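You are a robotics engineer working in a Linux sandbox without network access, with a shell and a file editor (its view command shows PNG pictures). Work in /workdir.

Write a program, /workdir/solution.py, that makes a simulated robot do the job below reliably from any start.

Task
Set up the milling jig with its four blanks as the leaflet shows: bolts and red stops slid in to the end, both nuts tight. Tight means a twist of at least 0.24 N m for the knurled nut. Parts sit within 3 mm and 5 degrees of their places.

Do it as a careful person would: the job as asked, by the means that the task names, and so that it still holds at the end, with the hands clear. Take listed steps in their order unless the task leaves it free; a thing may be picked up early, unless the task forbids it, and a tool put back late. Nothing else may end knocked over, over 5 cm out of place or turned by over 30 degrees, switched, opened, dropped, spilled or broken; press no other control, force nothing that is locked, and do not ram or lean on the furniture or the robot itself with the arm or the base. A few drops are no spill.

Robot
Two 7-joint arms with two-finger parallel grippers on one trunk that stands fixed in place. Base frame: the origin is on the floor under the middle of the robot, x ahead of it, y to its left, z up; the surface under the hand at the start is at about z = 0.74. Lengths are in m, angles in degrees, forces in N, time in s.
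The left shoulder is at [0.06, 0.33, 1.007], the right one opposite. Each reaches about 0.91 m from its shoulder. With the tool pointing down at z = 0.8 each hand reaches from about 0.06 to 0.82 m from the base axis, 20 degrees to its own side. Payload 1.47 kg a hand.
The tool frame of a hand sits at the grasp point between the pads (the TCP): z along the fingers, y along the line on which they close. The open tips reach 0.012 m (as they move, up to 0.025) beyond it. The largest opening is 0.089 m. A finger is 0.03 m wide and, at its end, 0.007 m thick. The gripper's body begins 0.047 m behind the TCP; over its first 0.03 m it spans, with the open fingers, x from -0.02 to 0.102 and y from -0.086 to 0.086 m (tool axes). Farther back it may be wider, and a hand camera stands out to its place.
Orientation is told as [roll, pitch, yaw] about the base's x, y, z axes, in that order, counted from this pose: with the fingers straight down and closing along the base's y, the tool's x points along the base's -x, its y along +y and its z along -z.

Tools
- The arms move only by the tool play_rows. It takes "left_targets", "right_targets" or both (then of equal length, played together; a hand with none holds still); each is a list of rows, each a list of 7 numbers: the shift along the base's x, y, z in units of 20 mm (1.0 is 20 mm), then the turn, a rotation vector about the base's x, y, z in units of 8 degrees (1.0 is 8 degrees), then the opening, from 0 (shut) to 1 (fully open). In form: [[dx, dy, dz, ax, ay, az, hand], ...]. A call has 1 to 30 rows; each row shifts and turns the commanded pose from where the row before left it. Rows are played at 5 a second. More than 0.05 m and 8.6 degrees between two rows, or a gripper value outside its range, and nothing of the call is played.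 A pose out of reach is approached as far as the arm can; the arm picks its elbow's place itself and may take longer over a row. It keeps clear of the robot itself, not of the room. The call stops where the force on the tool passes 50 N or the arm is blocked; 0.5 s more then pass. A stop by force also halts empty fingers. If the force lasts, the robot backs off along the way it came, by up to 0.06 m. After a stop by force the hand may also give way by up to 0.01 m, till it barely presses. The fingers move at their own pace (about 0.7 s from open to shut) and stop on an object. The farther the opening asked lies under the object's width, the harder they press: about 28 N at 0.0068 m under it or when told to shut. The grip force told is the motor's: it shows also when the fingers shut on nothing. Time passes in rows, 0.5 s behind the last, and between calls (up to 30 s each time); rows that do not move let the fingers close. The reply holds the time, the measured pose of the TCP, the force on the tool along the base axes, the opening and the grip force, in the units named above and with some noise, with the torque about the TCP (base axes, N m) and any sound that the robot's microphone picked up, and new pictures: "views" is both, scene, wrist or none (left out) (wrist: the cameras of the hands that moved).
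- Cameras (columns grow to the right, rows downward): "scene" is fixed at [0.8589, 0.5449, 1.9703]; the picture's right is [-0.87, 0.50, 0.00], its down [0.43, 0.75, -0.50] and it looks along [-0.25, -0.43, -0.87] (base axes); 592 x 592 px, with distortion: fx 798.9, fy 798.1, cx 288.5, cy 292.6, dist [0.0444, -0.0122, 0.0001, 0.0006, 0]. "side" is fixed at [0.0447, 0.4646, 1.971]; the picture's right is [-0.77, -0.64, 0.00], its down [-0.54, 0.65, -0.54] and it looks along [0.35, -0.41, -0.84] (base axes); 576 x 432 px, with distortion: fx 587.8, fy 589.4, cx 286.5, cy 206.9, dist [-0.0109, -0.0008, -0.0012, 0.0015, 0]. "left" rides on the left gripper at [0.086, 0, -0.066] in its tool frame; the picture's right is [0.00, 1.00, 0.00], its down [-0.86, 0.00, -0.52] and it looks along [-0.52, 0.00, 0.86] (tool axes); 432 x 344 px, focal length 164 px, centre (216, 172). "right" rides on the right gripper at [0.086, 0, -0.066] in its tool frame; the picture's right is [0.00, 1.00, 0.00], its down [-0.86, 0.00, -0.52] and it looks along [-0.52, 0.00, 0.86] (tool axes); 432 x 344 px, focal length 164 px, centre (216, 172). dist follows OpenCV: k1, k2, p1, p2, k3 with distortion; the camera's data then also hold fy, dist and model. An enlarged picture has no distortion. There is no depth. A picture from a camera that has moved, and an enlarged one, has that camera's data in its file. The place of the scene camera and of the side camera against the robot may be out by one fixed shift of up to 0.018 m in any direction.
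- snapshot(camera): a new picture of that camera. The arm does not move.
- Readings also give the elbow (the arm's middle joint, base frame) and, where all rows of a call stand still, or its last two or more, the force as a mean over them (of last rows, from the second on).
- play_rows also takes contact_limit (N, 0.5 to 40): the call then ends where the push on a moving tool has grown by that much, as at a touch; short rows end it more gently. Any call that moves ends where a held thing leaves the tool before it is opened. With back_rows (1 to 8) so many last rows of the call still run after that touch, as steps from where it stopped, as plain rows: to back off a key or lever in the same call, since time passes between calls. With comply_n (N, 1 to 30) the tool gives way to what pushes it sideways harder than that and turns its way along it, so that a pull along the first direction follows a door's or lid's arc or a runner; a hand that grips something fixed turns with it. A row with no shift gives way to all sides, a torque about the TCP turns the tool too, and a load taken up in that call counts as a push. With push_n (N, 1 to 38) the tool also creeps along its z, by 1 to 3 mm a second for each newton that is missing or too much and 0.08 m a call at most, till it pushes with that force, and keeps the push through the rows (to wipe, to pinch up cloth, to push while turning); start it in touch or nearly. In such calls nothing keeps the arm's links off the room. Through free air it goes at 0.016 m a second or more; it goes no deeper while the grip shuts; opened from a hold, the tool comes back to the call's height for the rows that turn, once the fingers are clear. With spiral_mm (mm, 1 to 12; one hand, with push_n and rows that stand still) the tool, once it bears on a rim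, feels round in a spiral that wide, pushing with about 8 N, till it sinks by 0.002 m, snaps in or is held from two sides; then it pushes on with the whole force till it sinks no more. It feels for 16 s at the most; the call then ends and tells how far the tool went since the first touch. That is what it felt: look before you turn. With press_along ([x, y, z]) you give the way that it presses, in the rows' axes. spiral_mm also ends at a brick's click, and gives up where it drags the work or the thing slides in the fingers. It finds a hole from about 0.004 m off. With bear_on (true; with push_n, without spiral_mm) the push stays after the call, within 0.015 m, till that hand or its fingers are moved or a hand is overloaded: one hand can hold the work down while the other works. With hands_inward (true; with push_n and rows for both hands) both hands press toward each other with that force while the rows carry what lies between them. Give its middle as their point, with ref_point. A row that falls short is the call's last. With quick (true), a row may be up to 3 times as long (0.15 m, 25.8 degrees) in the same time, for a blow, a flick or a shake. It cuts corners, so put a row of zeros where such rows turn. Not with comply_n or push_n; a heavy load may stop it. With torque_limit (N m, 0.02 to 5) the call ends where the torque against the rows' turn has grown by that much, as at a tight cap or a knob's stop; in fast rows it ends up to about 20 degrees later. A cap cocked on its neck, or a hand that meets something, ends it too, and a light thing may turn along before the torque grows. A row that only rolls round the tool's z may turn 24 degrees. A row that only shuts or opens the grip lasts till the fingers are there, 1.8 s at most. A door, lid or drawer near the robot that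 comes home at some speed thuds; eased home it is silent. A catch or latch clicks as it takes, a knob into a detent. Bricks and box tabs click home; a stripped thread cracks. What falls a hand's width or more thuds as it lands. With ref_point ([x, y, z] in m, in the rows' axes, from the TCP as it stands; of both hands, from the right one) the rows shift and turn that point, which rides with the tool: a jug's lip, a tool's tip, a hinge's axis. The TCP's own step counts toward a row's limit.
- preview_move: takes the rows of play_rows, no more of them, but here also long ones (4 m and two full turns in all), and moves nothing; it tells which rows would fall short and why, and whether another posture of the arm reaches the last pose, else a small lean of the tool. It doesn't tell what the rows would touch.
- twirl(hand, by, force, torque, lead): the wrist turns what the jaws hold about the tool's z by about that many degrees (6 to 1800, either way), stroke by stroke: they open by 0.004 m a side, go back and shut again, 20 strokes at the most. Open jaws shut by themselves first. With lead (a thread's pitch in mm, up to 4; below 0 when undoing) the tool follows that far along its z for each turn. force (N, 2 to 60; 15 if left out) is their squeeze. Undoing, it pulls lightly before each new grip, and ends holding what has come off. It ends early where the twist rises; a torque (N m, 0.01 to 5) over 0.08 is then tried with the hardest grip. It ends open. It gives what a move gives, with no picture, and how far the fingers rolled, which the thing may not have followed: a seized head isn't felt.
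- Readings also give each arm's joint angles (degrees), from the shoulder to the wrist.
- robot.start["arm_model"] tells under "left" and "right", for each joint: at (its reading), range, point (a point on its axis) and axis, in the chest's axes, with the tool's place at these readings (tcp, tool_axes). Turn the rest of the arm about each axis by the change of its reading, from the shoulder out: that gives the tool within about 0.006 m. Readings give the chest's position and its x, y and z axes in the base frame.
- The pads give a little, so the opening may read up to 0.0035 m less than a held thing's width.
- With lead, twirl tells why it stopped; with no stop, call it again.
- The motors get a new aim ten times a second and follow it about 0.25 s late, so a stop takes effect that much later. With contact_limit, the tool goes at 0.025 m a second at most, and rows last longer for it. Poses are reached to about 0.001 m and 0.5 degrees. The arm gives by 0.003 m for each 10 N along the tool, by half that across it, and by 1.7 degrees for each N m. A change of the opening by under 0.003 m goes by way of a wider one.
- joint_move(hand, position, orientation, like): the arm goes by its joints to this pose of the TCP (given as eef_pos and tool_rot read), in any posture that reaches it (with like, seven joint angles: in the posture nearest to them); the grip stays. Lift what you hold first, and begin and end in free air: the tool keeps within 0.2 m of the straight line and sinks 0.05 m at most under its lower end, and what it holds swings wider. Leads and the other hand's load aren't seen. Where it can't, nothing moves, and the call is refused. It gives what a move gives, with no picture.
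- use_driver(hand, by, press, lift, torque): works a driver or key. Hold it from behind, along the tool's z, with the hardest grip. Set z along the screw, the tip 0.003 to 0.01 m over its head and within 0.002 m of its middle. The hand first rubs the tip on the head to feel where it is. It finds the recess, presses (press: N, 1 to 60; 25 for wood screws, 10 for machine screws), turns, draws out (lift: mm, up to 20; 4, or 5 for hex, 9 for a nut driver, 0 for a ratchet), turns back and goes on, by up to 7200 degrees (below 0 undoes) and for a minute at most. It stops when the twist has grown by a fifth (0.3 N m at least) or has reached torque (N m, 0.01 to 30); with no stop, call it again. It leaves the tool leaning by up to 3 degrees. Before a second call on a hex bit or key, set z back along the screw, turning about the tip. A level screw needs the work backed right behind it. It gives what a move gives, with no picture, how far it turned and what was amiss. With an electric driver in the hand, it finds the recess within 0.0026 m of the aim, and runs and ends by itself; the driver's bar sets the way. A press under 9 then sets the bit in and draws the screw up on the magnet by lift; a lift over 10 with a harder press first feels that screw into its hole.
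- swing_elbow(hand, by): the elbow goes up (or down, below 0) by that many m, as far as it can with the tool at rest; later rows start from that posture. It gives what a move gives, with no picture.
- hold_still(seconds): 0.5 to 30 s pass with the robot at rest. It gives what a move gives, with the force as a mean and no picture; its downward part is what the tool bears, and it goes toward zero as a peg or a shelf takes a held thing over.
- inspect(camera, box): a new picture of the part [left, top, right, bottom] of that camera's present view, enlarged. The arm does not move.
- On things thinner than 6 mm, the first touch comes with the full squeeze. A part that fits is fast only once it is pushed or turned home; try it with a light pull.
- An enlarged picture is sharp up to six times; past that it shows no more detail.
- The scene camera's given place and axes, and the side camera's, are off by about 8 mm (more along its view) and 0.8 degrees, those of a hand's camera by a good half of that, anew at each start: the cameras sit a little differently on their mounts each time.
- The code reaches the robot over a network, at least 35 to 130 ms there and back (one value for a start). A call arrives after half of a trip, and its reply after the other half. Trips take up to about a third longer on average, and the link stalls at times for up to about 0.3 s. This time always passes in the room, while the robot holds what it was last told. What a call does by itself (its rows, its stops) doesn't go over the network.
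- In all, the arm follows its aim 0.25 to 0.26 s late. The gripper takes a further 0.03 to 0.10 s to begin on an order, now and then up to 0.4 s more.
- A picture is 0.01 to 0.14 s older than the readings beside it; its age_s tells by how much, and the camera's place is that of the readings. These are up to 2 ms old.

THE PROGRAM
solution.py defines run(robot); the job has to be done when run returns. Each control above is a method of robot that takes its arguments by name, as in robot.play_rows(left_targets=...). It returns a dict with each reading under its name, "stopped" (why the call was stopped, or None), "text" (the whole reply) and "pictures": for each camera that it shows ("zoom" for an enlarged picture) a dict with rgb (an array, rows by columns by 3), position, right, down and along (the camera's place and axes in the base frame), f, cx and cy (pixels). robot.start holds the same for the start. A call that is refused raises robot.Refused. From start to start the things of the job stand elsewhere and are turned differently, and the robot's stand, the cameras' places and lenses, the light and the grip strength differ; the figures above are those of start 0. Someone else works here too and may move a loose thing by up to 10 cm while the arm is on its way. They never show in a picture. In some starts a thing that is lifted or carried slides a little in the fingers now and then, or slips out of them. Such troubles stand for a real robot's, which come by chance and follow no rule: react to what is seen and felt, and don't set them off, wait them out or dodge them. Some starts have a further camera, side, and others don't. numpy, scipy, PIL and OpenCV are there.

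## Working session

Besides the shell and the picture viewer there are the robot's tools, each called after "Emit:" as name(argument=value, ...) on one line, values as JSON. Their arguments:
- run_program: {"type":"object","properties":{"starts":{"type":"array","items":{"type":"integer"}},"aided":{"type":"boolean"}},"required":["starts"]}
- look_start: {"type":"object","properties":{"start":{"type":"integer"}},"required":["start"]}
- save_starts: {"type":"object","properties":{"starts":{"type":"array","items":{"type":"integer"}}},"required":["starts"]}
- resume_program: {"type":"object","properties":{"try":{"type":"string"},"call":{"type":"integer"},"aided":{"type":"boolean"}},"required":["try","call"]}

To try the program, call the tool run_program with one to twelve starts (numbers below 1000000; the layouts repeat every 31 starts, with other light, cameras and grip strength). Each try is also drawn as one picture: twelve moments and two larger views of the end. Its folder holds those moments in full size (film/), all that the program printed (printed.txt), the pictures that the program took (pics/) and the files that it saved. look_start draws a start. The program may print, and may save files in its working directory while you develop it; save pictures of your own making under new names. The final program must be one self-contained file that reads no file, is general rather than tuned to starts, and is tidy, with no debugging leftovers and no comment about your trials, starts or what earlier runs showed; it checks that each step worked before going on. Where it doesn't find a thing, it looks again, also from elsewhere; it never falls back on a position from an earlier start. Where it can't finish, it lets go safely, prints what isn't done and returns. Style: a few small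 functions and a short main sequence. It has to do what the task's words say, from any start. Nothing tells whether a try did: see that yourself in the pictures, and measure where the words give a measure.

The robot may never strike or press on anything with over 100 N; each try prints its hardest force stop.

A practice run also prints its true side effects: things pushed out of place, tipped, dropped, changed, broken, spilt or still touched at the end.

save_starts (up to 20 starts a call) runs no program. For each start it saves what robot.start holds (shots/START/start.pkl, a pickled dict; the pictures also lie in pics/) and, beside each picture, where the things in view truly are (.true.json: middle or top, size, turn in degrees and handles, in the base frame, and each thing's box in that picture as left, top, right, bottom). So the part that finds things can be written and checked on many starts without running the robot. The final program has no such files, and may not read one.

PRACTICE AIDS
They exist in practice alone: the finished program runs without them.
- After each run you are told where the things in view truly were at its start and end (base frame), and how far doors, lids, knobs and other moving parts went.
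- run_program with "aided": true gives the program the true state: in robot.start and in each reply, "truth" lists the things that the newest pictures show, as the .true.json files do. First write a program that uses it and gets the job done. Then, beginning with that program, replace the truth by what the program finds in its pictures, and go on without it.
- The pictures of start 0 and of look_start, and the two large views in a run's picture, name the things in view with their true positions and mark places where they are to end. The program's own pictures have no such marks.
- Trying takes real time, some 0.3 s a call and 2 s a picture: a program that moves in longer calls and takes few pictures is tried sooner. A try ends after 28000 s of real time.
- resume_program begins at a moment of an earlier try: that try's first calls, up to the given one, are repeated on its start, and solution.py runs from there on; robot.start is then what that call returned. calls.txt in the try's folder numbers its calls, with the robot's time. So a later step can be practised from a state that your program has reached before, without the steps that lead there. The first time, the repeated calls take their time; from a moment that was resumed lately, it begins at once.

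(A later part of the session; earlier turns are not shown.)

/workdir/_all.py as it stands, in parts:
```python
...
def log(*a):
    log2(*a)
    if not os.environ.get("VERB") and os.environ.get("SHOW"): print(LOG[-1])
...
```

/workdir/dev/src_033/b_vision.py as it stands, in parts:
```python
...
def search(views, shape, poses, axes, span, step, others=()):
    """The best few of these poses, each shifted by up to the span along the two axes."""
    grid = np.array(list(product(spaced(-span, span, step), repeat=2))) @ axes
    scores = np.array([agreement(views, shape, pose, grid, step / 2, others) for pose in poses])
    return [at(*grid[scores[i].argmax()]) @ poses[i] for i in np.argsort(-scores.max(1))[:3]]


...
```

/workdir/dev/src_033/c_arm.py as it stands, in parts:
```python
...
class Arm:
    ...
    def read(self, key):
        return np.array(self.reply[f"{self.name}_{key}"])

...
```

Emit:
run_program(starts=[156,161,164,173,165,166,167,168,169,170,171,174])

```text
start 156: the program ran to its end; ended at 1262 s after 528 calls; force stops 0; side effects: none; picture: runs/033_start156/film.png
truly, at the start (base frame, m): bronze liner middle [0.293, 0.4, 0.757], turned 17.0 degrees; flanged blank middle [0.662, 0.146, 0.771], turned -23.0 degrees; bronze liner middle [0.432, 0.446, 0.757], turned -71.0 degrees; flanged blank middle [0.72, 0.577, 0.771], turned 94.0 degrees; bronze liner middle [0.412, 0.091, 0.757], turned 123.0 degrees; flanged blank middle [0.765, 0.481, 0.771], turned -164.0 degrees; bronze liner middle [0.463, 0.337, 0.757], turned 46.0 degrees; flanged blank middle [0.675, 0.292, 0.771], turned -59.0 degrees; slot bolt middle [0.685, -0.188, 0.79], turned -66.0 degrees; slot stop middle [0.663, -0.034, 0.76], turned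 164.0 degrees; bridge clamp middle [0.421, -0.099, 0.747], turned -180.0 degrees; thick washer middle [0.654, -0.279, 0.744], turned -142.0 degrees; slot bolt middle [0.621, -0.182, 0.79], turned -99.0 degrees; slot stop middle [0.788, -0.228, 0.76], turned 63.0 degrees; bridge clamp middle [0.6, -0.257, 0.747], turned 85.0 degrees; thick washer middle [0.545, -0.306, 0.744], turned 159.0 degrees
truly, at the end (base frame, m): bronze liner middle [0.591, 0.185, 0.777], turned -15.0 degrees; flanged blank middle [0.59, -0.086, 0.791], turned -44.0 degrees; bronze liner middle [0.59, 0.005, 0.777], turned -122.0 degrees; flanged blank middle [0.591, 0.096, 0.791], turned 104.0 degrees; bronze liner middle [0.59, -0.085, 0.777], turned 113.0 degrees; flanged blank middle [0.591, 0.185, 0.791], turned 176.0 degrees; bronze liner middle [0.591, 0.096, 0.777], turned 17.0 degrees; flanged blank middle [0.591, 0.005, 0.791], turned -89.0 degrees; slot bolt middle [0.589, -0.04, 0.811], turned -94.0 degrees; slot stop middle [0.553, 0.14, 0.78], turned -91.0 degrees; bridge clamp middle [0.59, 0.14, 0.829], turned -91.0 degrees; thick washer middle [0.589, -0.04, 0.84], turned -127.0 degrees; slot bolt middle [0.59, 0.14, 0.811], turned -94.0 degrees; slot stop middle [0.552, -0.04, 0.78], turned -91.0 degrees; bridge clamp middle [0.589, -0.04, 0.829], turned 90.0 degrees; thick washer middle [0.59, 0.14, 0.84], turned -162.0 degrees
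Trouble: the way to a liner is not as planned
Trouble: a liner slipped out of the left hand
Trouble: a nut slipped out of the left hand
The jig is set up.

start 161: the program ran to its end; ended at 1111 s after 441 calls; force stops 0; side effects: none; picture: runs/033_start161/film.png
truly, at the start (base frame, m): bronze liner middle [0.372, 0.071, 0.757], turned -147.0 degrees; flanged blank middle [0.609, 0.033, 0.771], turned -150.0 degrees; bronze liner middle [0.266, 0.277, 0.757], turned -51.0 degrees; flanged blank middle [0.636, 0.268, 0.771], turned -174.0 degrees; bronze liner middle [0.592, 0.408, 0.757], turned -105.0 degrees; flanged blank middle [0.51, 0.303, 0.771], turned -105.0 degrees; bronze liner middle [0.389, 0.223, 0.757], turned -21.0 degrees; flanged blank middle [0.612, 0.117, 0.771], turned 85.0 degrees; slot bolt middle [0.611, -0.207, 0.79], turned -55.0 degrees; slot stop middle [0.417, -0.172, 0.76], turned -83.0 degrees; bridge clamp middle [0.756, -0.285, 0.747], turned 38.0 degrees; thick washer middle [0.586, -0.435, 0.744], turned -52.0 degrees; slot bolt middle [0.555, -0.347, 0.79], turned -128.0 degrees; slot stop middle [0.537, -0.281, 0.76], turned -100.0 degrees; bridge clamp middle [0.448, -0.333, 0.747], turned -171.0 degrees; thick washer middle [0.478, -0.494, 0.744], turned 179.0 degrees
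truly, at the end (base frame, m): bronze liner middle [0.54, -0.185, 0.777], turned -157.0 degrees; flanged blank middle [0.54, -0.185, 0.791], turned -150.0 degrees; bronze liner middle [0.54, 0.085, 0.777], turned -83.0 degrees; flanged blank middle [0.54, -0.006, 0.791], turned 155.0 degrees; bronze liner middle [0.54, -0.005, 0.777], turned -155.0 degrees; flanged blank middle [0.54, 0.085, 0.791], turned -135.0 degrees; bronze liner middle [0.54, -0.095, 0.777], turned -51.0 degrees; flanged blank middle [0.54, -0.095, 0.791], turned 64.0 degrees; slot bolt middle [0.54, -0.14, 0.811], turned -94.0 degrees; slot stop middle [0.503, 0.04, 0.78], turned -91.0 degrees; bridge clamp middle [0.54, -0.139, 0.829], turned 89.0 degrees; thick washer middle [0.54, -0.139, 0.84], turned -23.0 degrees; slot bolt middle [0.54, 0.04, 0.811], turned -94.0 degrees; slot stop middle [0.503, -0.14, 0.78], turned -91.0 degrees; bridge clamp middle [0.54, 0.04, 0.829], turned -90.0 degrees; thick washer middle [0.54, 0.04, 0.84], turned -116.0 degrees
The jig is set up.

start 164: the program ran to its end; ended at 1388 s after 550 calls; force stops 0; side effects: none; picture: runs/033_start164/film.png
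truly, at the start (base frame, m): bronze liner middle [0.441, 0.221, 0.757], turned 64.0 degrees; flanged blank middle [0.605, 0.305, 0.771], turned -4.0 degrees; bronze liner middle [0.679, 0.318, 0.757], turned -82.0 degrees; flanged blank middle [0.639, 0.419, 0.771], turned -101.0 degrees; bronze liner middle [0.838, 0.352, 0.757], turned 25.0 degrees; flanged blank middle [0.689, 0.2, 0.771], turned -73.0 degrees; bronze liner middle [0.552, 0.512, 0.757], turned -1.0 degrees; flanged blank middle [0.387, 0.351, 0.771], turned -77.0 degrees; slot bolt middle [0.585, -0.115, 0.79], turned -60.0 degrees; slot stop middle [0.725, 0.066, 0.76], turned 138.0 degrees; bridge clamp middle [0.428, -0.429, 0.747], turned -154.0 degrees; thick washer middle [0.415, -0.026, 0.744], turned -178.0 degrees; slot bolt middle [0.657, -0.207, 0.79], turned -95.0 degrees; slot stop middle [0.547, -0.202, 0.76], turned -84.0 degrees; bridge clamp middle [0.803, -0.228, 0.747], turned -66.0 degrees; thick washer middle [0.478, -0.163, 0.744], turned -2.0 degrees
truly, at the end (base frame, m): bronze liner middle [0.591, -0.035, 0.777], turned 45.0 degrees; flanged blank middle [0.59, 0.234, 0.791], turned -24.0 degrees; bronze liner middle [0.59, 0.145, 0.777], turned -101.0 degrees; flanged blank middle [0.591, 0.056, 0.791], turned -141.0 degrees; bronze liner middle [0.59, 0.235, 0.777], turned 5.0 degrees; flanged blank middle [0.59, 0.145, 0.791], turned -83.0 degrees; bronze liner middle [0.591, 0.055, 0.777], turned -51.0 degrees; flanged blank middle [0.592, -0.035, 0.791], turned -117.0 degrees; slot bolt middle [0.588, 0.19, 0.811], turned -92.0 degrees; slot stop middle [0.552, 0.01, 0.78], turned -91.0 degrees; bridge clamp middle [0.588, 0.19, 0.829], turned -91.0 degrees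; thick washer middle [0.588, 0.19, 0.84], turned -148.0 degrees; slot bolt middle [0.589, 0.01, 0.811], turned -94.0 degrees; slot stop middle [0.552, 0.19, 0.78], turned -91.0 degrees; bridge clamp middle [0.589, 0.01, 0.829], turned -90.0 degrees; thick washer middle [0.589, 0.01, 0.84], turned 18.0 degrees
The jig is set up.

start 173: the program ran to its end; ended at 2037 s after 675 calls; force stops 0; side effects: none; picture: runs/033_start173/film.png
truly, at the start (base frame, m): bronze liner middle [0.407, 0.189, 0.757], turned -159.0 degrees; flanged blank middle [0.641, 0.219, 0.771], turned -35.0 degrees; bronze liner middle [0.551, 0.24, 0.757], turned -175.0 degrees; flanged blank middle [0.728, -0.044, 0.771], turned 70.0 degrees; bronze liner middle [0.627, 0.311, 0.757], turned -79.0 degrees; flanged blank middle [0.708, 0.116, 0.771], turned -5.0 degrees; bronze liner middle [0.735, 0.434, 0.757], turned 17.0 degrees; flanged blank middle [0.425, -0.015, 0.771], turned 179.0 degrees; slot bolt middle [0.79, -0.301, 0.79], turned -119.0 degrees; slot stop middle [0.73, -0.212, 0.76], turned -69.0 degrees; bridge clamp middle [0.648, -0.494, 0.747], turned 56.0 degrees; thick washer middle [0.454, -0.114, 0.744], turned -72.0 degrees; slot bolt middle [0.638, -0.271, 0.79], turned -87.0 degrees; slot stop middle [0.54, -0.34, 0.76], turned -102.0 degrees; bridge clamp middle [0.821, -0.427, 0.747], turned 144.0 degrees; thick washer middle [0.79, -0.121, 0.744], turned -78.0 degrees
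truly, at the end (base frame, m): bronze liner middle [0.641, -0.184, 0.777], turned -167.0 degrees; flanged blank middle [0.641, -0.005, 0.791], turned -54.0 degrees; bronze liner middle [0.641, -0.095, 0.777], turned 165.0 degrees; flanged blank middle [0.641, -0.095, 0.791], turned 50.0 degrees; bronze liner middle [0.641, -0.005, 0.777], turned -108.0 degrees; flanged blank middle [0.641, 0.085, 0.791], turned -15.0 degrees; bronze liner middle [0.64, 0.086, 0.777], turned -25.0 degrees; flanged blank middle [0.641, -0.184, 0.791], turned 168.0 degrees; slot bolt middle [0.638, -0.14, 0.811], turned -93.0 degrees; slot stop middle [0.601, -0.14, 0.78], turned -91.0 degrees; bridge clamp middle [0.638, 0.041, 0.829], turned 90.0 degrees; thick washer middle [0.638, 0.04, 0.84], turned -73.0 degrees; slot bolt middle [0.639, 0.04, 0.811], turned -94.0 degrees; slot stop middle [0.602, 0.04, 0.78], turned -91.0 degrees; bridge clamp middle [0.638, -0.139, 0.829], turned 89.0 degrees; thick washer middle [0.638, -0.139, 0.84], turned -81.0 degrees
The jig is set up.

start 165: the program ran to its end; ended at 1301 s after 519 calls; force stops 0; side effects: none; picture: runs/033_start165/film.png
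truly, at the start (base frame, m): bronze liner middle [0.69, 0.273, 0.757], turned -79.0 degrees; flanged blank middle [0.447, 0.152, 0.771], turned 118.0 degrees; bronze liner middle [0.697, 0.033, 0.757], turned -81.0 degrees; flanged blank middle [0.583, 0.212, 0.771], turned 67.0 degrees; bronze liner middle [0.471, 0.431, 0.757], turned 89.0 degrees; flanged blank middle [0.702, 0.506, 0.771], turned -178.0 degrees; bronze liner middle [0.664, 0.363, 0.757], turned -62.0 degrees; flanged blank middle [0.565, 0.408, 0.771], turned 53.0 degrees; slot bolt middle [0.695, -0.239, 0.79], turned -109.0 degrees; slot stop middle [0.578, -0.23, 0.76], turned -93.0 degrees; bridge clamp middle [0.502, -0.242, 0.747], turned 73.0 degrees; thick washer middle [0.422, -0.041, 0.744], turned -77.0 degrees; slot bolt middle [0.687, -0.165, 0.79], turned -63.0 degrees; slot stop middle [0.658, -0.314, 0.76], turned -117.0 degrees; bridge clamp middle [0.394, -0.128, 0.747], turned 86.0 degrees; thick washer middle [0.474, -0.066, 0.744], turned -21.0 degrees
truly, at the end (base frame, m): bronze liner middle [0.591, 0.045, 0.777], turned -108.0 degrees; flanged blank middle [0.591, -0.135, 0.791], turned 98.0 degrees; bronze liner middle [0.591, 0.135, 0.777], turned -81.0 degrees; flanged blank middle [0.591, 0.135, 0.791], turned 58.0 degrees; bronze liner middle [0.591, -0.045, 0.777], turned 39.0 degrees; flanged blank middle [0.591, -0.045, 0.791], turned 132.0 degrees; bronze liner middle [0.591, -0.135, 0.777], turned -102.0 degrees; flanged blank middle [0.591, 0.045, 0.791], turned 13.0 degrees; slot bolt middle [0.589, 0.09, 0.811], turned -94.0 degrees; slot stop middle [0.552, -0.09, 0.78], turned -91.0 degrees; bridge clamp middle [0.59, -0.089, 0.829], turned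 90.0 degrees; thick washer middle [0.589, 0.09, 0.84], turned -72.0 degrees; slot bolt middle [0.589, -0.09, 0.811], turned -94.0 degrees; slot stop middle [0.552, 0.091, 0.78], turned -90.0 degrees; bridge clamp middle [0.589, 0.09, 0.829], turned 90.0 degrees; thick washer middle [0.59, -0.089, 0.84], turned -31.0 degrees
The jig is set up.

start 166: the program ran to its end; ended at 1141 s after 458 calls; force stops 0; side effects: none; picture: runs/033_start166/film.png
truly, at the start (base frame, m): bronze liner middle [0.321, 0.048, 0.757], turned 58.0 degrees; flanged blank middle [0.517, 0.198, 0.771], turned 29.0 degrees; bronze liner middle [0.273, 0.324, 0.757], turned 43.0 degrees; flanged blank middle [0.554, 0.294, 0.771], turned -149.0 degrees; bronze liner middle [0.739, 0.322, 0.757], turned -75.0 degrees; flanged blank middle [0.633, 0.001, 0.771], turned -4.0 degrees; bronze liner middle [0.465, 0.317, 0.757], turned 77.0 degrees; flanged blank middle [0.613, 0.086, 0.771], turned -165.0 degrees; slot bolt middle [0.572, -0.289, 0.79], turned -118.0 degrees; slot stop middle [0.663, -0.122, 0.76], turned -86.0 degrees; bridge clamp middle [0.433, -0.445, 0.747], turned 168.0 degrees; thick washer middle [0.623, -0.455, 0.744], turned -32.0 degrees; slot bolt middle [0.643, -0.279, 0.79], turned -61.0 degrees; slot stop middle [0.611, -0.208, 0.76], turned -106.0 degrees; bridge clamp middle [0.45, -0.365, 0.747], turned -176.0 degrees; thick washer middle [0.531, -0.448, 0.744], turned 82.0 degrees
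truly, at the end (base frame, m): bronze liner middle [0.54, -0.184, 0.777], turned 47.0 degrees; flanged blank middle [0.54, -0.005, 0.791], turned 10.0 degrees; bronze liner middle [0.54, 0.085, 0.777], turned 94.0 degrees; flanged blank middle [0.54, 0.085, 0.791], turned -179.0 degrees; bronze liner middle [0.54, -0.005, 0.777], turned -134.0 degrees; flanged blank middle [0.541, -0.184, 0.791], turned -4.0 degrees; bronze liner middle [0.54, -0.095, 0.777], turned 38.0 degrees; flanged blank middle [0.54, -0.096, 0.791], turned 175.0 degrees; slot bolt middle [0.54, 0.04, 0.811], turned -94.0 degrees; slot stop middle [0.503, 0.04, 0.78], turned -91.0 degrees; bridge clamp middle [0.54, -0.14, 0.829], turned -91.0 degrees; thick washer middle [0.54, 0.04, 0.84], turned 18.0 degrees; slot bolt middle [0.54, -0.14, 0.811], turned -94.0 degrees; slot stop middle [0.503, -0.14, 0.78], turned -91.0 degrees; bridge clamp middle [0.54, 0.04, 0.829], turned -90.0 degrees; thick washer middle [0.539, -0.14, 0.84], turned 110.0 degrees
The jig is set up.

start 167: the program ran to its end; ended at 1201 s after 511 calls; force stops 0; side effects: none; picture: runs/033_start167/film.png
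truly, at the start (base frame, m): bronze liner middle [0.337, 0.011, 0.757], turned 100.0 degrees; flanged blank middle [0.612, 0.116, 0.771], turned 17.0 degrees; bronze liner middle [0.412, -0.026, 0.757], turned 13.0 degrees; flanged blank middle [0.645, 0.229, 0.771], turned 93.0 degrees; bronze liner middle [0.461, 0.362, 0.757], turned 41.0 degrees; flanged blank middle [0.5, 0.171, 0.771], turned -101.0 degrees; bronze liner middle [0.538, 0.363, 0.757], turned 0.0 degrees; flanged blank middle [0.622, -0.064, 0.771], turned 12.0 degrees; slot bolt middle [0.6, -0.386, 0.79], turned -85.0 degrees; slot stop middle [0.629, -0.241, 0.76], turned -129.0 degrees; bridge clamp middle [0.713, -0.359, 0.747], turned 21.0 degrees; thick washer middle [0.646, -0.142, 0.744], turned -53.0 degrees; slot bolt middle [0.54, -0.362, 0.79], turned -120.0 degrees; slot stop middle [0.57, -0.441, 0.76], turned -119.0 degrees; bridge clamp middle [0.71, -0.536, 0.747], turned -6.0 degrees; thick washer middle [0.396, -0.271, 0.744], turned 144.0 degrees
truly, at the end (base frame, m): bronze liner middle [0.54, -0.285, 0.777], turned 95.0 degrees; flanged blank middle [0.54, -0.106, 0.791], turned -3.0 degrees; bronze liner middle [0.54, -0.194, 0.777], turned 23.0 degrees; flanged blank middle [0.54, -0.015, 0.791], turned 63.0 degrees; bronze liner middle [0.54, -0.015, 0.777], turned -7.0 degrees; flanged blank middle [0.54, -0.194, 0.791], turned -106.0 degrees; bronze liner middle [0.54, -0.106, 0.777], turned -49.0 degrees; flanged blank middle [0.54, -0.285, 0.791], turned 29.0 degrees; slot bolt middle [0.54, -0.06, 0.811], turned -94.0 degrees; slot stop middle [0.503, -0.24, 0.78], turned -91.0 degrees; bridge clamp middle [0.54, -0.06, 0.829], turned 90.0 degrees;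 thick washer middle [0.54, -0.239, 0.84], turned -58.0 degrees; slot bolt middle [0.54, -0.24, 0.811], turned -94.0 degrees; slot stop middle [0.503, -0.06, 0.78], turned -91.0 degrees; bridge clamp middle [0.54, -0.24, 0.829], turned 90.0 degrees; thick washer middle [0.54, -0.059, 0.84], turned 162.0 degrees
Trouble: a blank slipped out of the right hand
Trouble: the right hand no longer finds a blank where it was
Trouble: a washer slipped out of the right hand
The jig is set up.

start 168: the program ran to its end; ended at 1385 s after 552 calls; force stops 0; side effects: none; picture: runs/033_start168/film.png
truly, at the start (base frame, m): bronze liner middle [0.384, 0.167, 0.757], turned -108.0 degrees; flanged blank middle [0.59, 0.443, 0.771], turned 109.0 degrees; bronze liner middle [0.481, 0.254, 0.757], turned 100.0 degrees; flanged blank middle [0.574, 0.261, 0.771], turned -103.0 degrees; bronze liner middle [0.38, 0.401, 0.757], turned 143.0 degrees; flanged blank middle [0.611, 0.113, 0.771], turned -142.0 degrees; bronze liner middle [0.491, 0.455, 0.757], turned -151.0 degrees; flanged blank middle [0.748, 0.296, 0.771], turned 46.0 degrees; slot bolt middle [0.733, -0.225, 0.79], turned -92.0 degrees; slot stop middle [0.609, -0.237, 0.76], turned -47.0 degrees; bridge clamp middle [0.308, -0.295, 0.747], turned -177.0 degrees; thick washer middle [0.409, -0.306, 0.744], turned 115.0 degrees; slot bolt middle [0.626, -0.344, 0.79], turned -60.0 degrees; slot stop middle [0.487, -0.261, 0.76], turned -109.0 degrees; bridge clamp middle [0.508, -0.53, 0.747], turned -115.0 degrees; thick washer middle [0.474, -0.426, 0.744], turned -135.0 degrees
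truly, at the end (base frame, m): bronze liner middle [0.54, -0.185, 0.777], turned -116.0 degrees; flanged blank middle [0.54, -0.185, 0.791], turned 49.0 degrees; bronze liner middle [0.54, 0.085, 0.777], turned 77.0 degrees; flanged blank middle [0.54, -0.005, 0.791], turned -135.0 degrees; bronze liner middle [0.54, -0.095, 0.777], turned 84.0 degrees; flanged blank middle [0.54, -0.095, 0.791], turned -162.0 degrees; bronze liner middle [0.54, -0.005, 0.777], turned 147.0 degrees; flanged blank middle [0.54, 0.085, 0.791], turned 13.0 degrees; slot bolt middle [0.54, -0.14, 0.811], turned -94.0 degrees; slot stop middle [0.503, -0.14, 0.78], turned -91.0 degrees; bridge clamp middle [0.54, -0.14, 0.829], turned -90.0 degrees; thick washer middle [0.54, -0.14, 0.84], turned 131.0 degrees; slot bolt middle [0.54, 0.04, 0.811], turned -94.0 degrees; slot stop middle [0.503, 0.041, 0.78], turned -90.0 degrees; bridge clamp middle [0.539, 0.04, 0.829], turned -90.0 degrees; thick washer middle [0.539, 0.04, 0.84], turned -71.0 degrees
Trouble: the left hand no longer finds a blank where it was
The jig is set up.

start 169: the program ran to its end; ended at 1160 s after 473 calls; force stops 0; side effects: none; picture: runs/033_start169/film.png
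truly, at the start (base frame, m): bronze liner middle [0.659, -0.099, 0.757], turned -122.0 degrees; flanged blank middle [0.605, 0.096, 0.771], turned -113.0 degrees; bronze liner middle [0.46, 0.295, 0.757], turned 4.0 degrees; flanged blank middle [0.325, 0.087, 0.771], turned -69.0 degrees; bronze liner middle [0.474, 0.367, 0.757], turned -68.0 degrees; flanged blank middle [0.645, -0.006, 0.771], turned -175.0 degrees; bronze liner middle [0.556, 0.38, 0.757], turned -63.0 degrees; flanged blank middle [0.655, 0.228, 0.771], turned -129.0 degrees; slot bolt middle [0.681, -0.2, 0.79], turned -84.0 degrees; slot stop middle [0.439, -0.33, 0.76], turned -77.0 degrees; bridge clamp middle [0.581, -0.459, 0.747], turned -63.0 degrees; thick washer middle [0.383, -0.25, 0.744], turned 37.0 degrees; slot bolt middle [0.66, -0.381, 0.79], turned -125.0 degrees; slot stop middle [0.669, -0.292, 0.76], turned -86.0 degrees; bridge clamp middle [0.476, -0.581, 0.747], turned 81.0 degrees; thick washer middle [0.625, -0.231, 0.744], turned 76.0 degrees
truly, at the end (base frame, m): bronze liner middle [0.54, -0.235, 0.777], turned -103.0 degrees; flanged blank middle [0.541, -0.145, 0.791], turned -133.0 degrees; bronze liner middle [0.54, -0.145, 0.777], turned -35.0 degrees; flanged blank middle [0.541, 0.035, 0.791], turned -70.0 degrees; bronze liner middle [0.541, 0.035, 0.777], turned -107.0 degrees; flanged blank middle [0.54, -0.235, 0.791], turned -165.0 degrees; bronze liner middle [0.54, -0.055, 0.777], turned -112.0 degrees; flanged blank middle [0.541, -0.055, 0.791], turned -159.0 degrees; slot bolt middle [0.54, -0.19, 0.811], turned -94.0 degrees; slot stop middle [0.503, -0.01, 0.78], turned -91.0 degrees; bridge clamp middle [0.54, -0.19, 0.829], turned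 -90.0 degrees; thick washer middle [0.539, -0.189, 0.84], turned 28.0 degrees; slot bolt middle [0.54, -0.01, 0.811], turned -94.0 degrees; slot stop middle [0.503, -0.19, 0.78], turned -91.0 degrees; bridge clamp middle [0.54, -0.01, 0.829], turned 90.0 degrees; thick washer middle [0.54, -0.01, 0.84], turned 98.0 degrees
Trouble: the right hand no longer finds a blank where it was
The jig is set up.

start 170: the program ran to its end; ended at 1253 s after 511 calls; force stops 0; side effects: none; picture: runs/033_start170/film.png
truly, at the start (base frame, m): bronze liner middle [0.355, 0.109, 0.757], turned 104.0 degrees; flanged blank middle [0.421, -0.032, 0.771], turned 164.0 degrees; bronze liner middle [0.397, 0.308, 0.757], turned 38.0 degrees; flanged blank middle [0.719, 0.45, 0.771], turned -7.0 degrees; bronze liner middle [0.524, 0.484, 0.757], turned -168.0 degrees; flanged blank middle [0.68, -0.013, 0.771], turned 119.0 degrees; bronze liner middle [0.561, 0.404, 0.757], turned -139.0 degrees; flanged blank middle [0.368, 0.408, 0.771], turned 59.0 degrees; slot bolt middle [0.665, -0.179, 0.79], turned -88.0 degrees; slot stop middle [0.708, -0.103, 0.76], turned 17.0 degrees; bridge clamp middle [0.388, -0.461, 0.747], turned -19.0 degrees; thick washer middle [0.658, -0.266, 0.744], turned 176.0 degrees; slot bolt middle [0.585, -0.271, 0.79], turned -81.0 degrees; slot stop middle [0.5, -0.166, 0.76], turned -81.0 degrees; bridge clamp middle [0.607, -0.362, 0.747], turned -97.0 degrees; thick washer middle [0.42, -0.173, 0.744], turned 166.0 degrees
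truly, at the end (base frame, m): bronze liner middle [0.59, -0.085, 0.777], turned 94.0 degrees; flanged blank middle [0.591, 0.005, 0.791], turned 174.0 degrees; bronze liner middle [0.59, 0.095, 0.777], turned 9.0 degrees; flanged blank middle [0.59, 0.094, 0.791], turned -32.0 degrees; bronze liner middle [0.59, 0.185, 0.777], turned 151.0 degrees; flanged blank middle [0.591, 0.185, 0.791], turned 119.0 degrees; bronze liner middle [0.59, 0.005, 0.777], turned -180.0 degrees; flanged blank middle [0.59, -0.085, 0.791], turned 9.0 degrees; slot bolt middle [0.589, 0.14, 0.811], turned -94.0 degrees; slot stop middle [0.553, -0.04, 0.78], turned -91.0 degrees; bridge clamp middle [0.59, -0.039, 0.829], turned 90.0 degrees; thick washer middle [0.59, -0.039, 0.84], turned -173.0 degrees; slot bolt middle [0.59, -0.04, 0.811], turned -94.0 degrees; slot stop middle [0.552, 0.14, 0.78], turned -90.0 degrees; bridge clamp middle [0.59, 0.141, 0.829], turned -90.0 degrees; thick washer middle [0.589, 0.14, 0.84], turned -165.0 degrees
Trouble: a nut slipped out of the left hand
The jig is set up.

start 171: the program ran to its end; ended at 1545 s after 589 calls; force stops 0; side effects: none; picture: runs/033_start171/film.png
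truly, at the start (base frame, m): bronze liner middle [0.534, 0.03, 0.757], turned -39.0 degrees; flanged blank middle [0.441, 0.372, 0.771], turned 5.0 degrees; bronze liner middle [0.448, 0.245, 0.757], turned 96.0 degrees; flanged blank middle [0.896, 0.293, 0.771], turned -149.0 degrees; bronze liner middle [0.803, 0.055, 0.757], turned 50.0 degrees; flanged blank middle [0.633, 0.27, 0.771], turned 22.0 degrees; bronze liner middle [0.532, 0.121, 0.757], turned 7.0 degrees; flanged blank middle [0.63, 0.514, 0.771], turned -167.0 degrees; slot bolt middle [0.76, -0.216, 0.79], turned -96.0 degrees; slot stop middle [0.597, -0.204, 0.76], turned -109.0 degrees; bridge clamp middle [0.756, -0.449, 0.747], turned -124.0 degrees; thick washer middle [0.81, -0.044, 0.744], turned 49.0 degrees; slot bolt middle [0.754, -0.287, 0.79], turned -106.0 degrees; slot stop middle [0.651, -0.269, 0.76], turned -94.0 degrees; bridge clamp middle [0.642, -0.431, 0.747], turned 44.0 degrees; thick washer middle [0.51, -0.035, 0.744], turned 144.0 degrees
truly, at the end (base frame, m): bronze liner middle [0.69, -0.134, 0.777], turned -27.0 degrees; flanged blank middle [0.691, 0.046, 0.791], turned 34.0 degrees; bronze liner middle [0.691, 0.045, 0.777], turned 76.0 degrees; flanged blank middle [0.69, 0.136, 0.791], turned -169.0 degrees; bronze liner middle [0.69, 0.136, 0.777], turned 57.0 degrees; flanged blank middle [0.691, -0.134, 0.791], turned 11.0 degrees; bronze liner middle [0.691, -0.045, 0.777], turned -13.0 degrees; flanged blank middle [0.691, -0.045, 0.791], turned 143.0 degrees; slot bolt middle [0.69, -0.09, 0.811], turned -94.0 degrees; slot stop middle [0.653, 0.09, 0.78], turned -90.0 degrees; bridge clamp middle [0.69, 0.091, 0.829], turned -90.0 degrees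; thick washer middle [0.689, -0.089, 0.84], turned 48.0 degrees; slot bolt middle [0.69, 0.09, 0.811], turned -92.0 degrees; slot stop middle [0.653, -0.089, 0.78], turned -90.0 degrees; bridge clamp middle [0.689, -0.089, 0.829], turned 89.0 degrees; thick washer middle [0.69, 0.091, 0.84], turned 164.0 degrees
Trouble: the right hand no longer finds a blank where it was
The jig is set up.

start 174: the program ran to its end; ended at 1166 s after 477 calls; force stops 0; side effects: none; picture: runs/033_start174/film.png
truly, at the start (base frame, m): bronze liner middle [0.406, -0.182, 0.757], turned -109.0 degrees; flanged blank middle [0.578, 0.228, 0.771], turned -4.0 degrees; bronze liner middle [0.508, 0.233, 0.757], turned 89.0 degrees; flanged blank middle [0.309, 0.129, 0.771], turned 31.0 degrees; bronze liner middle [0.404, 0.286, 0.757], turned -128.0 degrees; flanged blank middle [0.607, 0.012, 0.771], turned 53.0 degrees; bronze liner middle [0.632, 0.35, 0.757], turned -129.0 degrees; flanged blank middle [0.597, 0.101, 0.771], turned -2.0 degrees; slot bolt middle [0.648, -0.197, 0.79], turned -90.0 degrees; slot stop middle [0.715, -0.236, 0.76], turned -117.0 degrees; bridge clamp middle [0.403, -0.303, 0.747], turned -22.0 degrees; thick washer middle [0.757, -0.291, 0.744], turned -20.0 degrees; slot bolt middle [0.602, -0.394, 0.79], turned -110.0 degrees; slot stop middle [0.572, -0.328, 0.76], turned 55.0 degrees; bridge clamp middle [0.639, -0.46, 0.747], turned 20.0 degrees; thick washer middle [0.492, -0.338, 0.744], turned 68.0 degrees
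truly, at the end (base frame, m): bronze liner middle [0.54, -0.234, 0.777], turned -94.0 degrees; flanged blank middle [0.541, -0.055, 0.791], turned -34.0 degrees; bronze liner middle [0.54, -0.055, 0.777], turned 57.0 degrees; flanged blank middle [0.541, -0.145, 0.791], turned 2.0 degrees; bronze liner middle [0.541, -0.144, 0.777], turned -167.0 degrees; flanged blank middle [0.54, -0.234, 0.791], turned 63.0 degrees; bronze liner middle [0.54, 0.035, 0.777], turned -178.0 degrees; flanged blank middle [0.54, 0.035, 0.791], turned -12.0 degrees; slot bolt middle [0.54, -0.01, 0.811], turned -94.0 degrees; slot stop middle [0.503, -0.01, 0.78], turned -91.0 degrees; bridge clamp middle [0.54, -0.19, 0.829], turned -90.0 degrees; thick washer middle [0.54, -0.191, 0.84], turned -12.0 degrees; slot bolt middle [0.54, -0.19, 0.811], turned -94.0 degrees; slot stop middle [0.503, -0.19, 0.78], turned -91.0 degrees; bridge clamp middle [0.54, -0.009, 0.829], turned 90.0 degrees; thick washer middle [0.54, -0.009, 0.84], turned 98.0 degrees
Trouble: the left hand no longer finds a liner where it was
The jig is set up.
```

```bash
cd /workdir && cp solution.py dev/good_033.py && rm -f dev/good_031_candidate.py && cat dev/nuts.sh | head -20; bash dev/nuts.sh 033 | cut -c1-420
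```

```text
for d in /workdir/runs/$1_start*; do echo -n "${d##*/}: "; awk '/PLAN.*nut/{f=1} f' $d/log.txt | grep -E "measure stop|measure nut|rolled|'by': -120|PLAN" | sed -E "s/.*measure stop \[ *([-0-9.]+) .*/S\1/; s/.*measure nut \[ *([-0-9.]+) .*/n\1/; s/.*rolled: ([-0-9]+).*/r\1/; s/.*'by': -120.*(TIGHT)?$/UNDO/; s/.*PLAN.*/|/" | cut -c1-5 | tr '\n' ' ' | sed -E 's/\| n[-0-9.]+ (r400)?/|/g; s/UNDO r-120/UNDO/g'; echo; done
033_start156: ||| r1090 r734 r1 S-0.4 n-6. n-0.3 | r1080 r723 r2 S-1.1 S-1.0 n-0.9 
033_start161: | r1070 r738 r2 S-0.3 n-4. n-0.0 | r1060 r728 r11 S-0.4 n-6.8 n-0.2 
033_start164: || r1070 r754 r17 S-3.5 S-2.2 S-2.8 UNDO r106 r1 S-1.4 S-1.0 n-1.4 | r1060 r769 r1 S-1.5 S-1.2 S-1.3 n-1.6 
033_start165: | r1060 r738 r31 S-1.8 S-1.9 S-1.5 UNDO r106 r1 S-0.8 n-6. n-0.1 | r1060 r754 r1 S-0.2 n-6. n-0.2 
033_start166: | r1070 r754 r17 S-0.6 n-6. n0.01 | r1050 r729 r2 S-0.8 n-6. n-0.4 
033_start167: | r1060 r728 r11 S-0.1 n1.39 n0.37 | r1060 r754 r2 S-0.4 n-6.0 n-0.0 
033_start168: | r1080 r738 r1 S-1.8 S-1.6 S-1.6 UNDO r84 r1 S-0.7 n-6. n-0.5 || r1060 r728 r1 S-0.5 n-6. n-0.0 
033_start169: | r1060 r730 r1 S-0.0 n-6. n0.11 | r1060 r728 r2 S-0.2 n-6. n-0.0 
033_start170: ||| r1090 r690 r1 S-0.9 n-6. n-1.0 | r1080 r724 r2 S-0.2 n-6. n0.02 
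033_start171: || r1070 r753 r21 S-1.4 S-1.5 S-1.6 UNDO r173 r1 S0.00 n-6. n0.05 || r1070 r738 r1 S-1.7 S-1.6 S-2.2 UNDO r106 r2 S-0.6 n0.48 n-0.2 
033_start173: | r1060 r754 r1 S-2.4 S-2.3 S-2.9 UNDO r316 r120 r120 r120 r29 S-0.9 n-6. n-0.8 | r1070 r738 r31 S-2.7 S-2.9 S-3.1 UNDO r119 r116 S-2.5 S-2.1 S-2.4 UNDO r353 r120 r120 r59 S-1.9 S-2.0 S-2.2 UNDO r17 r120 r38 S-1.9 S-2.2 S-2.4 UNDO r468 r430 r21 S-2.0 S-2.1 S-2.5 n-2.6 n-2.1 
033_start174: | r1060 r729 r1 S-0.4 n-6. n-0.5 | r1060 r770 r1 S-0.7 n-6. n-0.5 
```

```bash
cd /workdir && cat > dev/creep.py <<'E'
import sys,re,glob,numpy as np
np.set_printoptions(precision=2,suppress=True,linewidth=200)
rows=[]
for r in sys.argv[1].split(','):
  for f in sorted(glob.glob(f'runs/{r}_*/log.txt')):
    L=open(f).read().split('\n'); cur=None; last=None
    for i,l in enumerate(L):
        m=re.search(r'calibrated right .*\] \[(.*?)\] [-0-9.e]+ \[',l)
        if m: jig=np.array(m[1].split(),float)
        m=re.search(r"\. (\w+) (\{.*?\}) \[(.*?)\] \[(.*?)\] F \[(.*?)\] M \[(.*?)\] o (\S+) j \[(.*?)\]",l)
        if m:
            p=np.array(m[3].split(),float); a=np.array(m[4].split(),float); j=np.array(m[8].split(),float)
            if m[1]=='twirl' and "'by': 1800" in m[2] and 'TIGHT' in l:
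                y0=jig[1]+90*np.sign(p[1]-jig[1]); n=np.array([jig[0],y0])
                rolled=int(re.search(r'rolled: (-?\d+)',L[i+1])[1])
                cur=dict(f=f[5:8]+f[14:-8].rjust(4),arm='L' if 'left' in m[2] else 'R',b=last[0][:2]-n,a=p[:2]-n,yaw0=last[1][0],yaw=a[0],tilt=a[1:],S=[],n=n,rolled=rolled,j=j); rows.append(cur)
            last=p,a
        m=re.search(r'measure stop \[ *(\S+)',l)
        if m and cur: cur['S'].append(float(m[1]))
        if 'PLAN' in l or "'by': -120" in l: cur=None
rows=[r for r in rows if r['S']]
rows.sort(key=lambda r:np.mean(r['S']))
for r in rows[:int(sys.argv[2])]+rows[-int(sys.argv[3]):]: print(r['f'],r['arm'],r['n'].round(),'before',r['b'].round(1),'after',r['a'].round(1),'yaw %4.0f %4.0f'%(r['yaw0'],r['yaw']),r['tilt'],r['rolled'],'j4',r['j'][3],'S %.1f'%np.mean(r['S']))
S=np.array([np.mean(r['S']) for r in rows]); print(len(S),'S pct',np.percentile(S,[5,25,50,75]))
for k,fn in dict(bx=lambda r:r['b'][0],by=lambda r:r['b'][1],ax=lambda r:r['a'][0],ay=lambda r:r['a'][1],left=lambda r:r['arm']=='L',x=lambda r:r['n'][0],j4=lambda r:r['j'][3],c=lambda r:np.cos(2*np.radians(r['yaw'])),s=lambda r:np.sin(2*np.radians(r['yaw']))).items(): print(k,np.corrcoef([float(fn(r)) for r in rows],S)[0,1].round(2),end='; ')
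E
python dev/creep.py 031,033 20 8; echo; python dev/creep.py 028,029,030 0 1 | tail -2
```

```text
033 173 R [ 640. -140.] before [0.3 1.6] after [-2.9 -0.1] yaw -160 -154 [0.5 0.2] 738 j4 90.0 S -3.0
033 164 L [590. 190.] before [1.1 0.3] after [-3.1 -0.7] yaw  170 -175 [-0.3  0.1] 754 j4 107.0 S -2.9
031 162 L [640. 140.] before [1.2 0.2] after [-1.7 -0.1] yaw  160  176 [-0.5  0.2] 738 j4 88.0 S -2.6
033 173 R [640.  40.] before [ 0.7 -0.3] after [-2.2  0. ] yaw -150 -162 [ 0.1 -0.1] 754 j4 57.0 S -2.6
033 173 R [ 640. -140.] before [2.6 0.6] after [-1.5 -0.5] yaw -160  135 [-0.   0.2] 119 j4 88.0 S -2.4
033 173 R [ 640. -140.] before [2.6 0.4] after [-2.2  0.2] yaw -160  118 [-0.7  0.1] 430 j4 88.0 S -2.2
033 173 R [ 640. -140.] before [ 2.6 -0.7] after [ 1.6 -0.4] yaw -160  173 [-0.1  0.1] 17 j4 88.0 S -2.2
033 173 R [ 640. -140.] before [1.1 1.1] after [-1.8  0.7] yaw -160 -154 [-0.3  0.4] 353 j4 88.0 S -2.1
033 171 R [690. -89.] before [0.6 0.7] after [-2.  -0.4] yaw -160 -160 [-0.  -0.2] 738 j4 64.0 S -1.9
033 165 R [590.  90.] before [ 2.2 -0.8] after [-1.5  0.2] yaw -140 -132 [0.5 0.1] 738 j4 64.0 S -1.8
031 158 R [590. -60.] before [1.3 1.1] after [-1.4  0.6] yaw -150   64 [ 0.1 -0.6] 701 j4 94.0 S -1.8
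033 168 R [540.  40.] before [0.6 0.4] after [-1.1 -0.2] yaw -140 -122 [-0.5 -0.3] 738 j4 89.0 S -1.8
031 162 R [640. -40.] before [ 0.6 -0.4] after [-1.3 -0.2] yaw -150 -128 [ 0.2 -0.1] 754 j4 76.0 S -1.6
033 171 L [690.  91.] before [0.1 0.2] after [-1.  -0.8] yaw  160  170 [-0.2 -0.1] 753 j4 64.0 S -1.5
031 163 R [590. -40.] before [1.7 1. ] after [-1.5 -0.3] yaw -150  178 [ 1.  -0.4] 724 j4 92.0 S -1.4
033 164 R [590.  10.] before [1.9 0.7] after [-1.3 -0.3] yaw -150 -145 [ 0.1 -0.2] 769 j4 82.0 S -1.4
031 159 R [640.  40.] before [ 0.4 -0.1] after [-0.9 -0. ] yaw -150 -148 [-0.4 -0.4] 754 j4 55.0 S -1.3
031 160 R [540. -10.] before [ 1.5 -0.3] after [-0.8  0.2] yaw -150 -145 [-0.3 -0.6] 729 j4 98.0 S -1.3
031 160 R [ 540. -190.] before [1.  1.1] after [-1.6  0. ] yaw -160 -161 [-0.2 -0.2] 769 j4 118.0 S -1.3
033 164 L [590. 190.] before [2.2 0.9] after [-1.6  0.1] yaw  170  104 [-0.4  0.2] 106 j4 106.0 S -1.3
031 155 R [540.  40.] before [0.1 0.2] after [-0.2 -0.1] yaw -140  178 [-0.1  0. ] 728 j4 90.0 S -0.3
033 165 R [590. -90.] before [ 1.5 -0.6] after [0. 0.] yaw -160 -157 [-0.   0.1] 754 j4 97.0 S -0.3
033 170 R [590. -40.] before [0.9 0.3] after [-0.6  0.4] yaw -150  178 [0.1 0.1] 724 j4 91.0 S -0.3
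033 169 R [ 540. -190.] before [ 1.7 -0.1] after [0.2 0.6] yaw -160 -140 [0.4 0.2] 728 j4 118.0 S -0.2
033 167 R [540. -60.] before [ 1.7 -0.2] after [-0.4  0.3] yaw -150 -132 [-0.3  0.6] 728 j4 106.0 S -0.2
033 169 R [540. -10.] before [ 0.8 -0.3] after [0.3 0.9] yaw -150 -142 [-0.2  0.5] 730 j4 98.0 S -0.1
031 155 R [ 540. -140.] before [ 1.4 -0.8] after [0.4 0. ] yaw -160 -140 [-0.7 -0.3] 728 j4 113.0 S 0.0
033 171 L [690.  91.] before [ 1.9 -0.1] after [ 0.7 -0.8] yaw  160  155 [-0.4 -0.1] 173 j4 62.0 S 0.0
53 S pct [-2.59 -1.53 -0.81 -0.49]
bx 0.1; by -0.39; ax 0.73; ay 0.16; left -0.09; x -0.43; j4 0.25; c -0.15; s 0.03; Traceback (most recent call last):
  File "/workdir/dev/creep.py", line 14, in <module>
    y0=jig[1]+90*np.sign(p[1]-jig[1]); n=np.array([jig[0],y0])
       ^^^
NameError: name 'jig' is not defined
```

```bash
cd /workdir && for s in 033_start173 033_start164 031_start162 033_start171; do echo $s; awk '/PLAN.*nut/{f=1} f' runs/$s/log.txt | grep -E "twirl|pushed|measure stop" | sed -E "s/.*'by': (-?[0-9]+).*\} \[ *([0-9.]+) .*/t\1@\2/; s/.*pushed \[ *([-0-9.]+) .*/P\1/; s/.*measure stop \[ *([-0-9.]+) .*/S\1/" | cut -c1-11 | tr '\n' ' '; echo; done
```

```text
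033_start173
t400@640.2 P10.1587 t1800@638.6 t1800@638. t120@639.2 P7.1587 S-2.4524 S-2.349 S-2.9098 t-120@634.4 P9.2587 t1800@638.3 t120@639. t120@638.9 t120@638.5 t120@641. P8.8587 S-0.9711 t400@640.9 P9.9442 t1800@638.9 t1800@637.3 t120@641.3 P6.7442 S-2.7681 S-2.9914 S-3.1398 t-120@636.4 P8.5442 t1800@638.7 t120@637.8 P7.6442 S-2.5603 S-2.1097 S-2.4936 t-120@637.8 P7.6442 t1800@638.4 t120@637.3 t120@638.4 t120@642.2 P7.7442 S-1.9767 S-2.0886 S-2.2637 t-120@636.5 P7.3442 t1800@641.8 t120@637.2 t120@641.8 P7.7442 S-1.9983 S-2.2225 S-2.4377 t-120@635.6 P7.8442 t1800@638.1 t1800@638. t120@643.4 P7.9442 S-2.029 S-2.1263 S-2.5673 
033_start164
t400@590.7 P10.5815 t1800@589.6 t1800@586.9 t120@591.1 P7.2815 S-3.5333 S-2.2691 S-2.8554 t-120@587.2 P9.0815 t1800@588.4 t120@591.9 P8.4815 S-1.4676 S-1.0353 t400@590.6 P10.5948 t1800@590.1 t1800@588.7 t120@591.8 P8.8948 S-1.5911 S-1.2525 S-1.3047 
031_start162
t400@640. P10.4793 t1800@639.7 t1800@638.5 t120@640.4 P7.4793 S-2.8776 S-2.2783 S-2.6696 t-120@637.3 P9.3793 t1800@639.2 t120@642.2 P9.1793 S-0.6965 t400@640. P10.0489 t1800@638.7 t1800@638.9 t120@640.3 P8.0489 S-1.6673 S-1.7475 S-1.2597 t-120@637.9 P9.9489 t1800@640. t120@642.1 P9.3489 S-0.6329 
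033_start171
t400@689.8 P10.7933 t1800@688.6 t1800@689.1 t120@689.7 P8.3933 S-1.4393 S-1.552 S-1.6071 t-120@689.1 P10.4933 t1800@690.8 t120@691. P9.9933 S0.0092 t400@690.4 P10.2807 t1800@688.6 t1800@688.1 t120@691. P8.0807 S-1.722 S-1.6692 S-2.2988 t-120@687.2 P9.8807 t1800@689.6 t120@691.1 P9.1807 S-0.6937 
```

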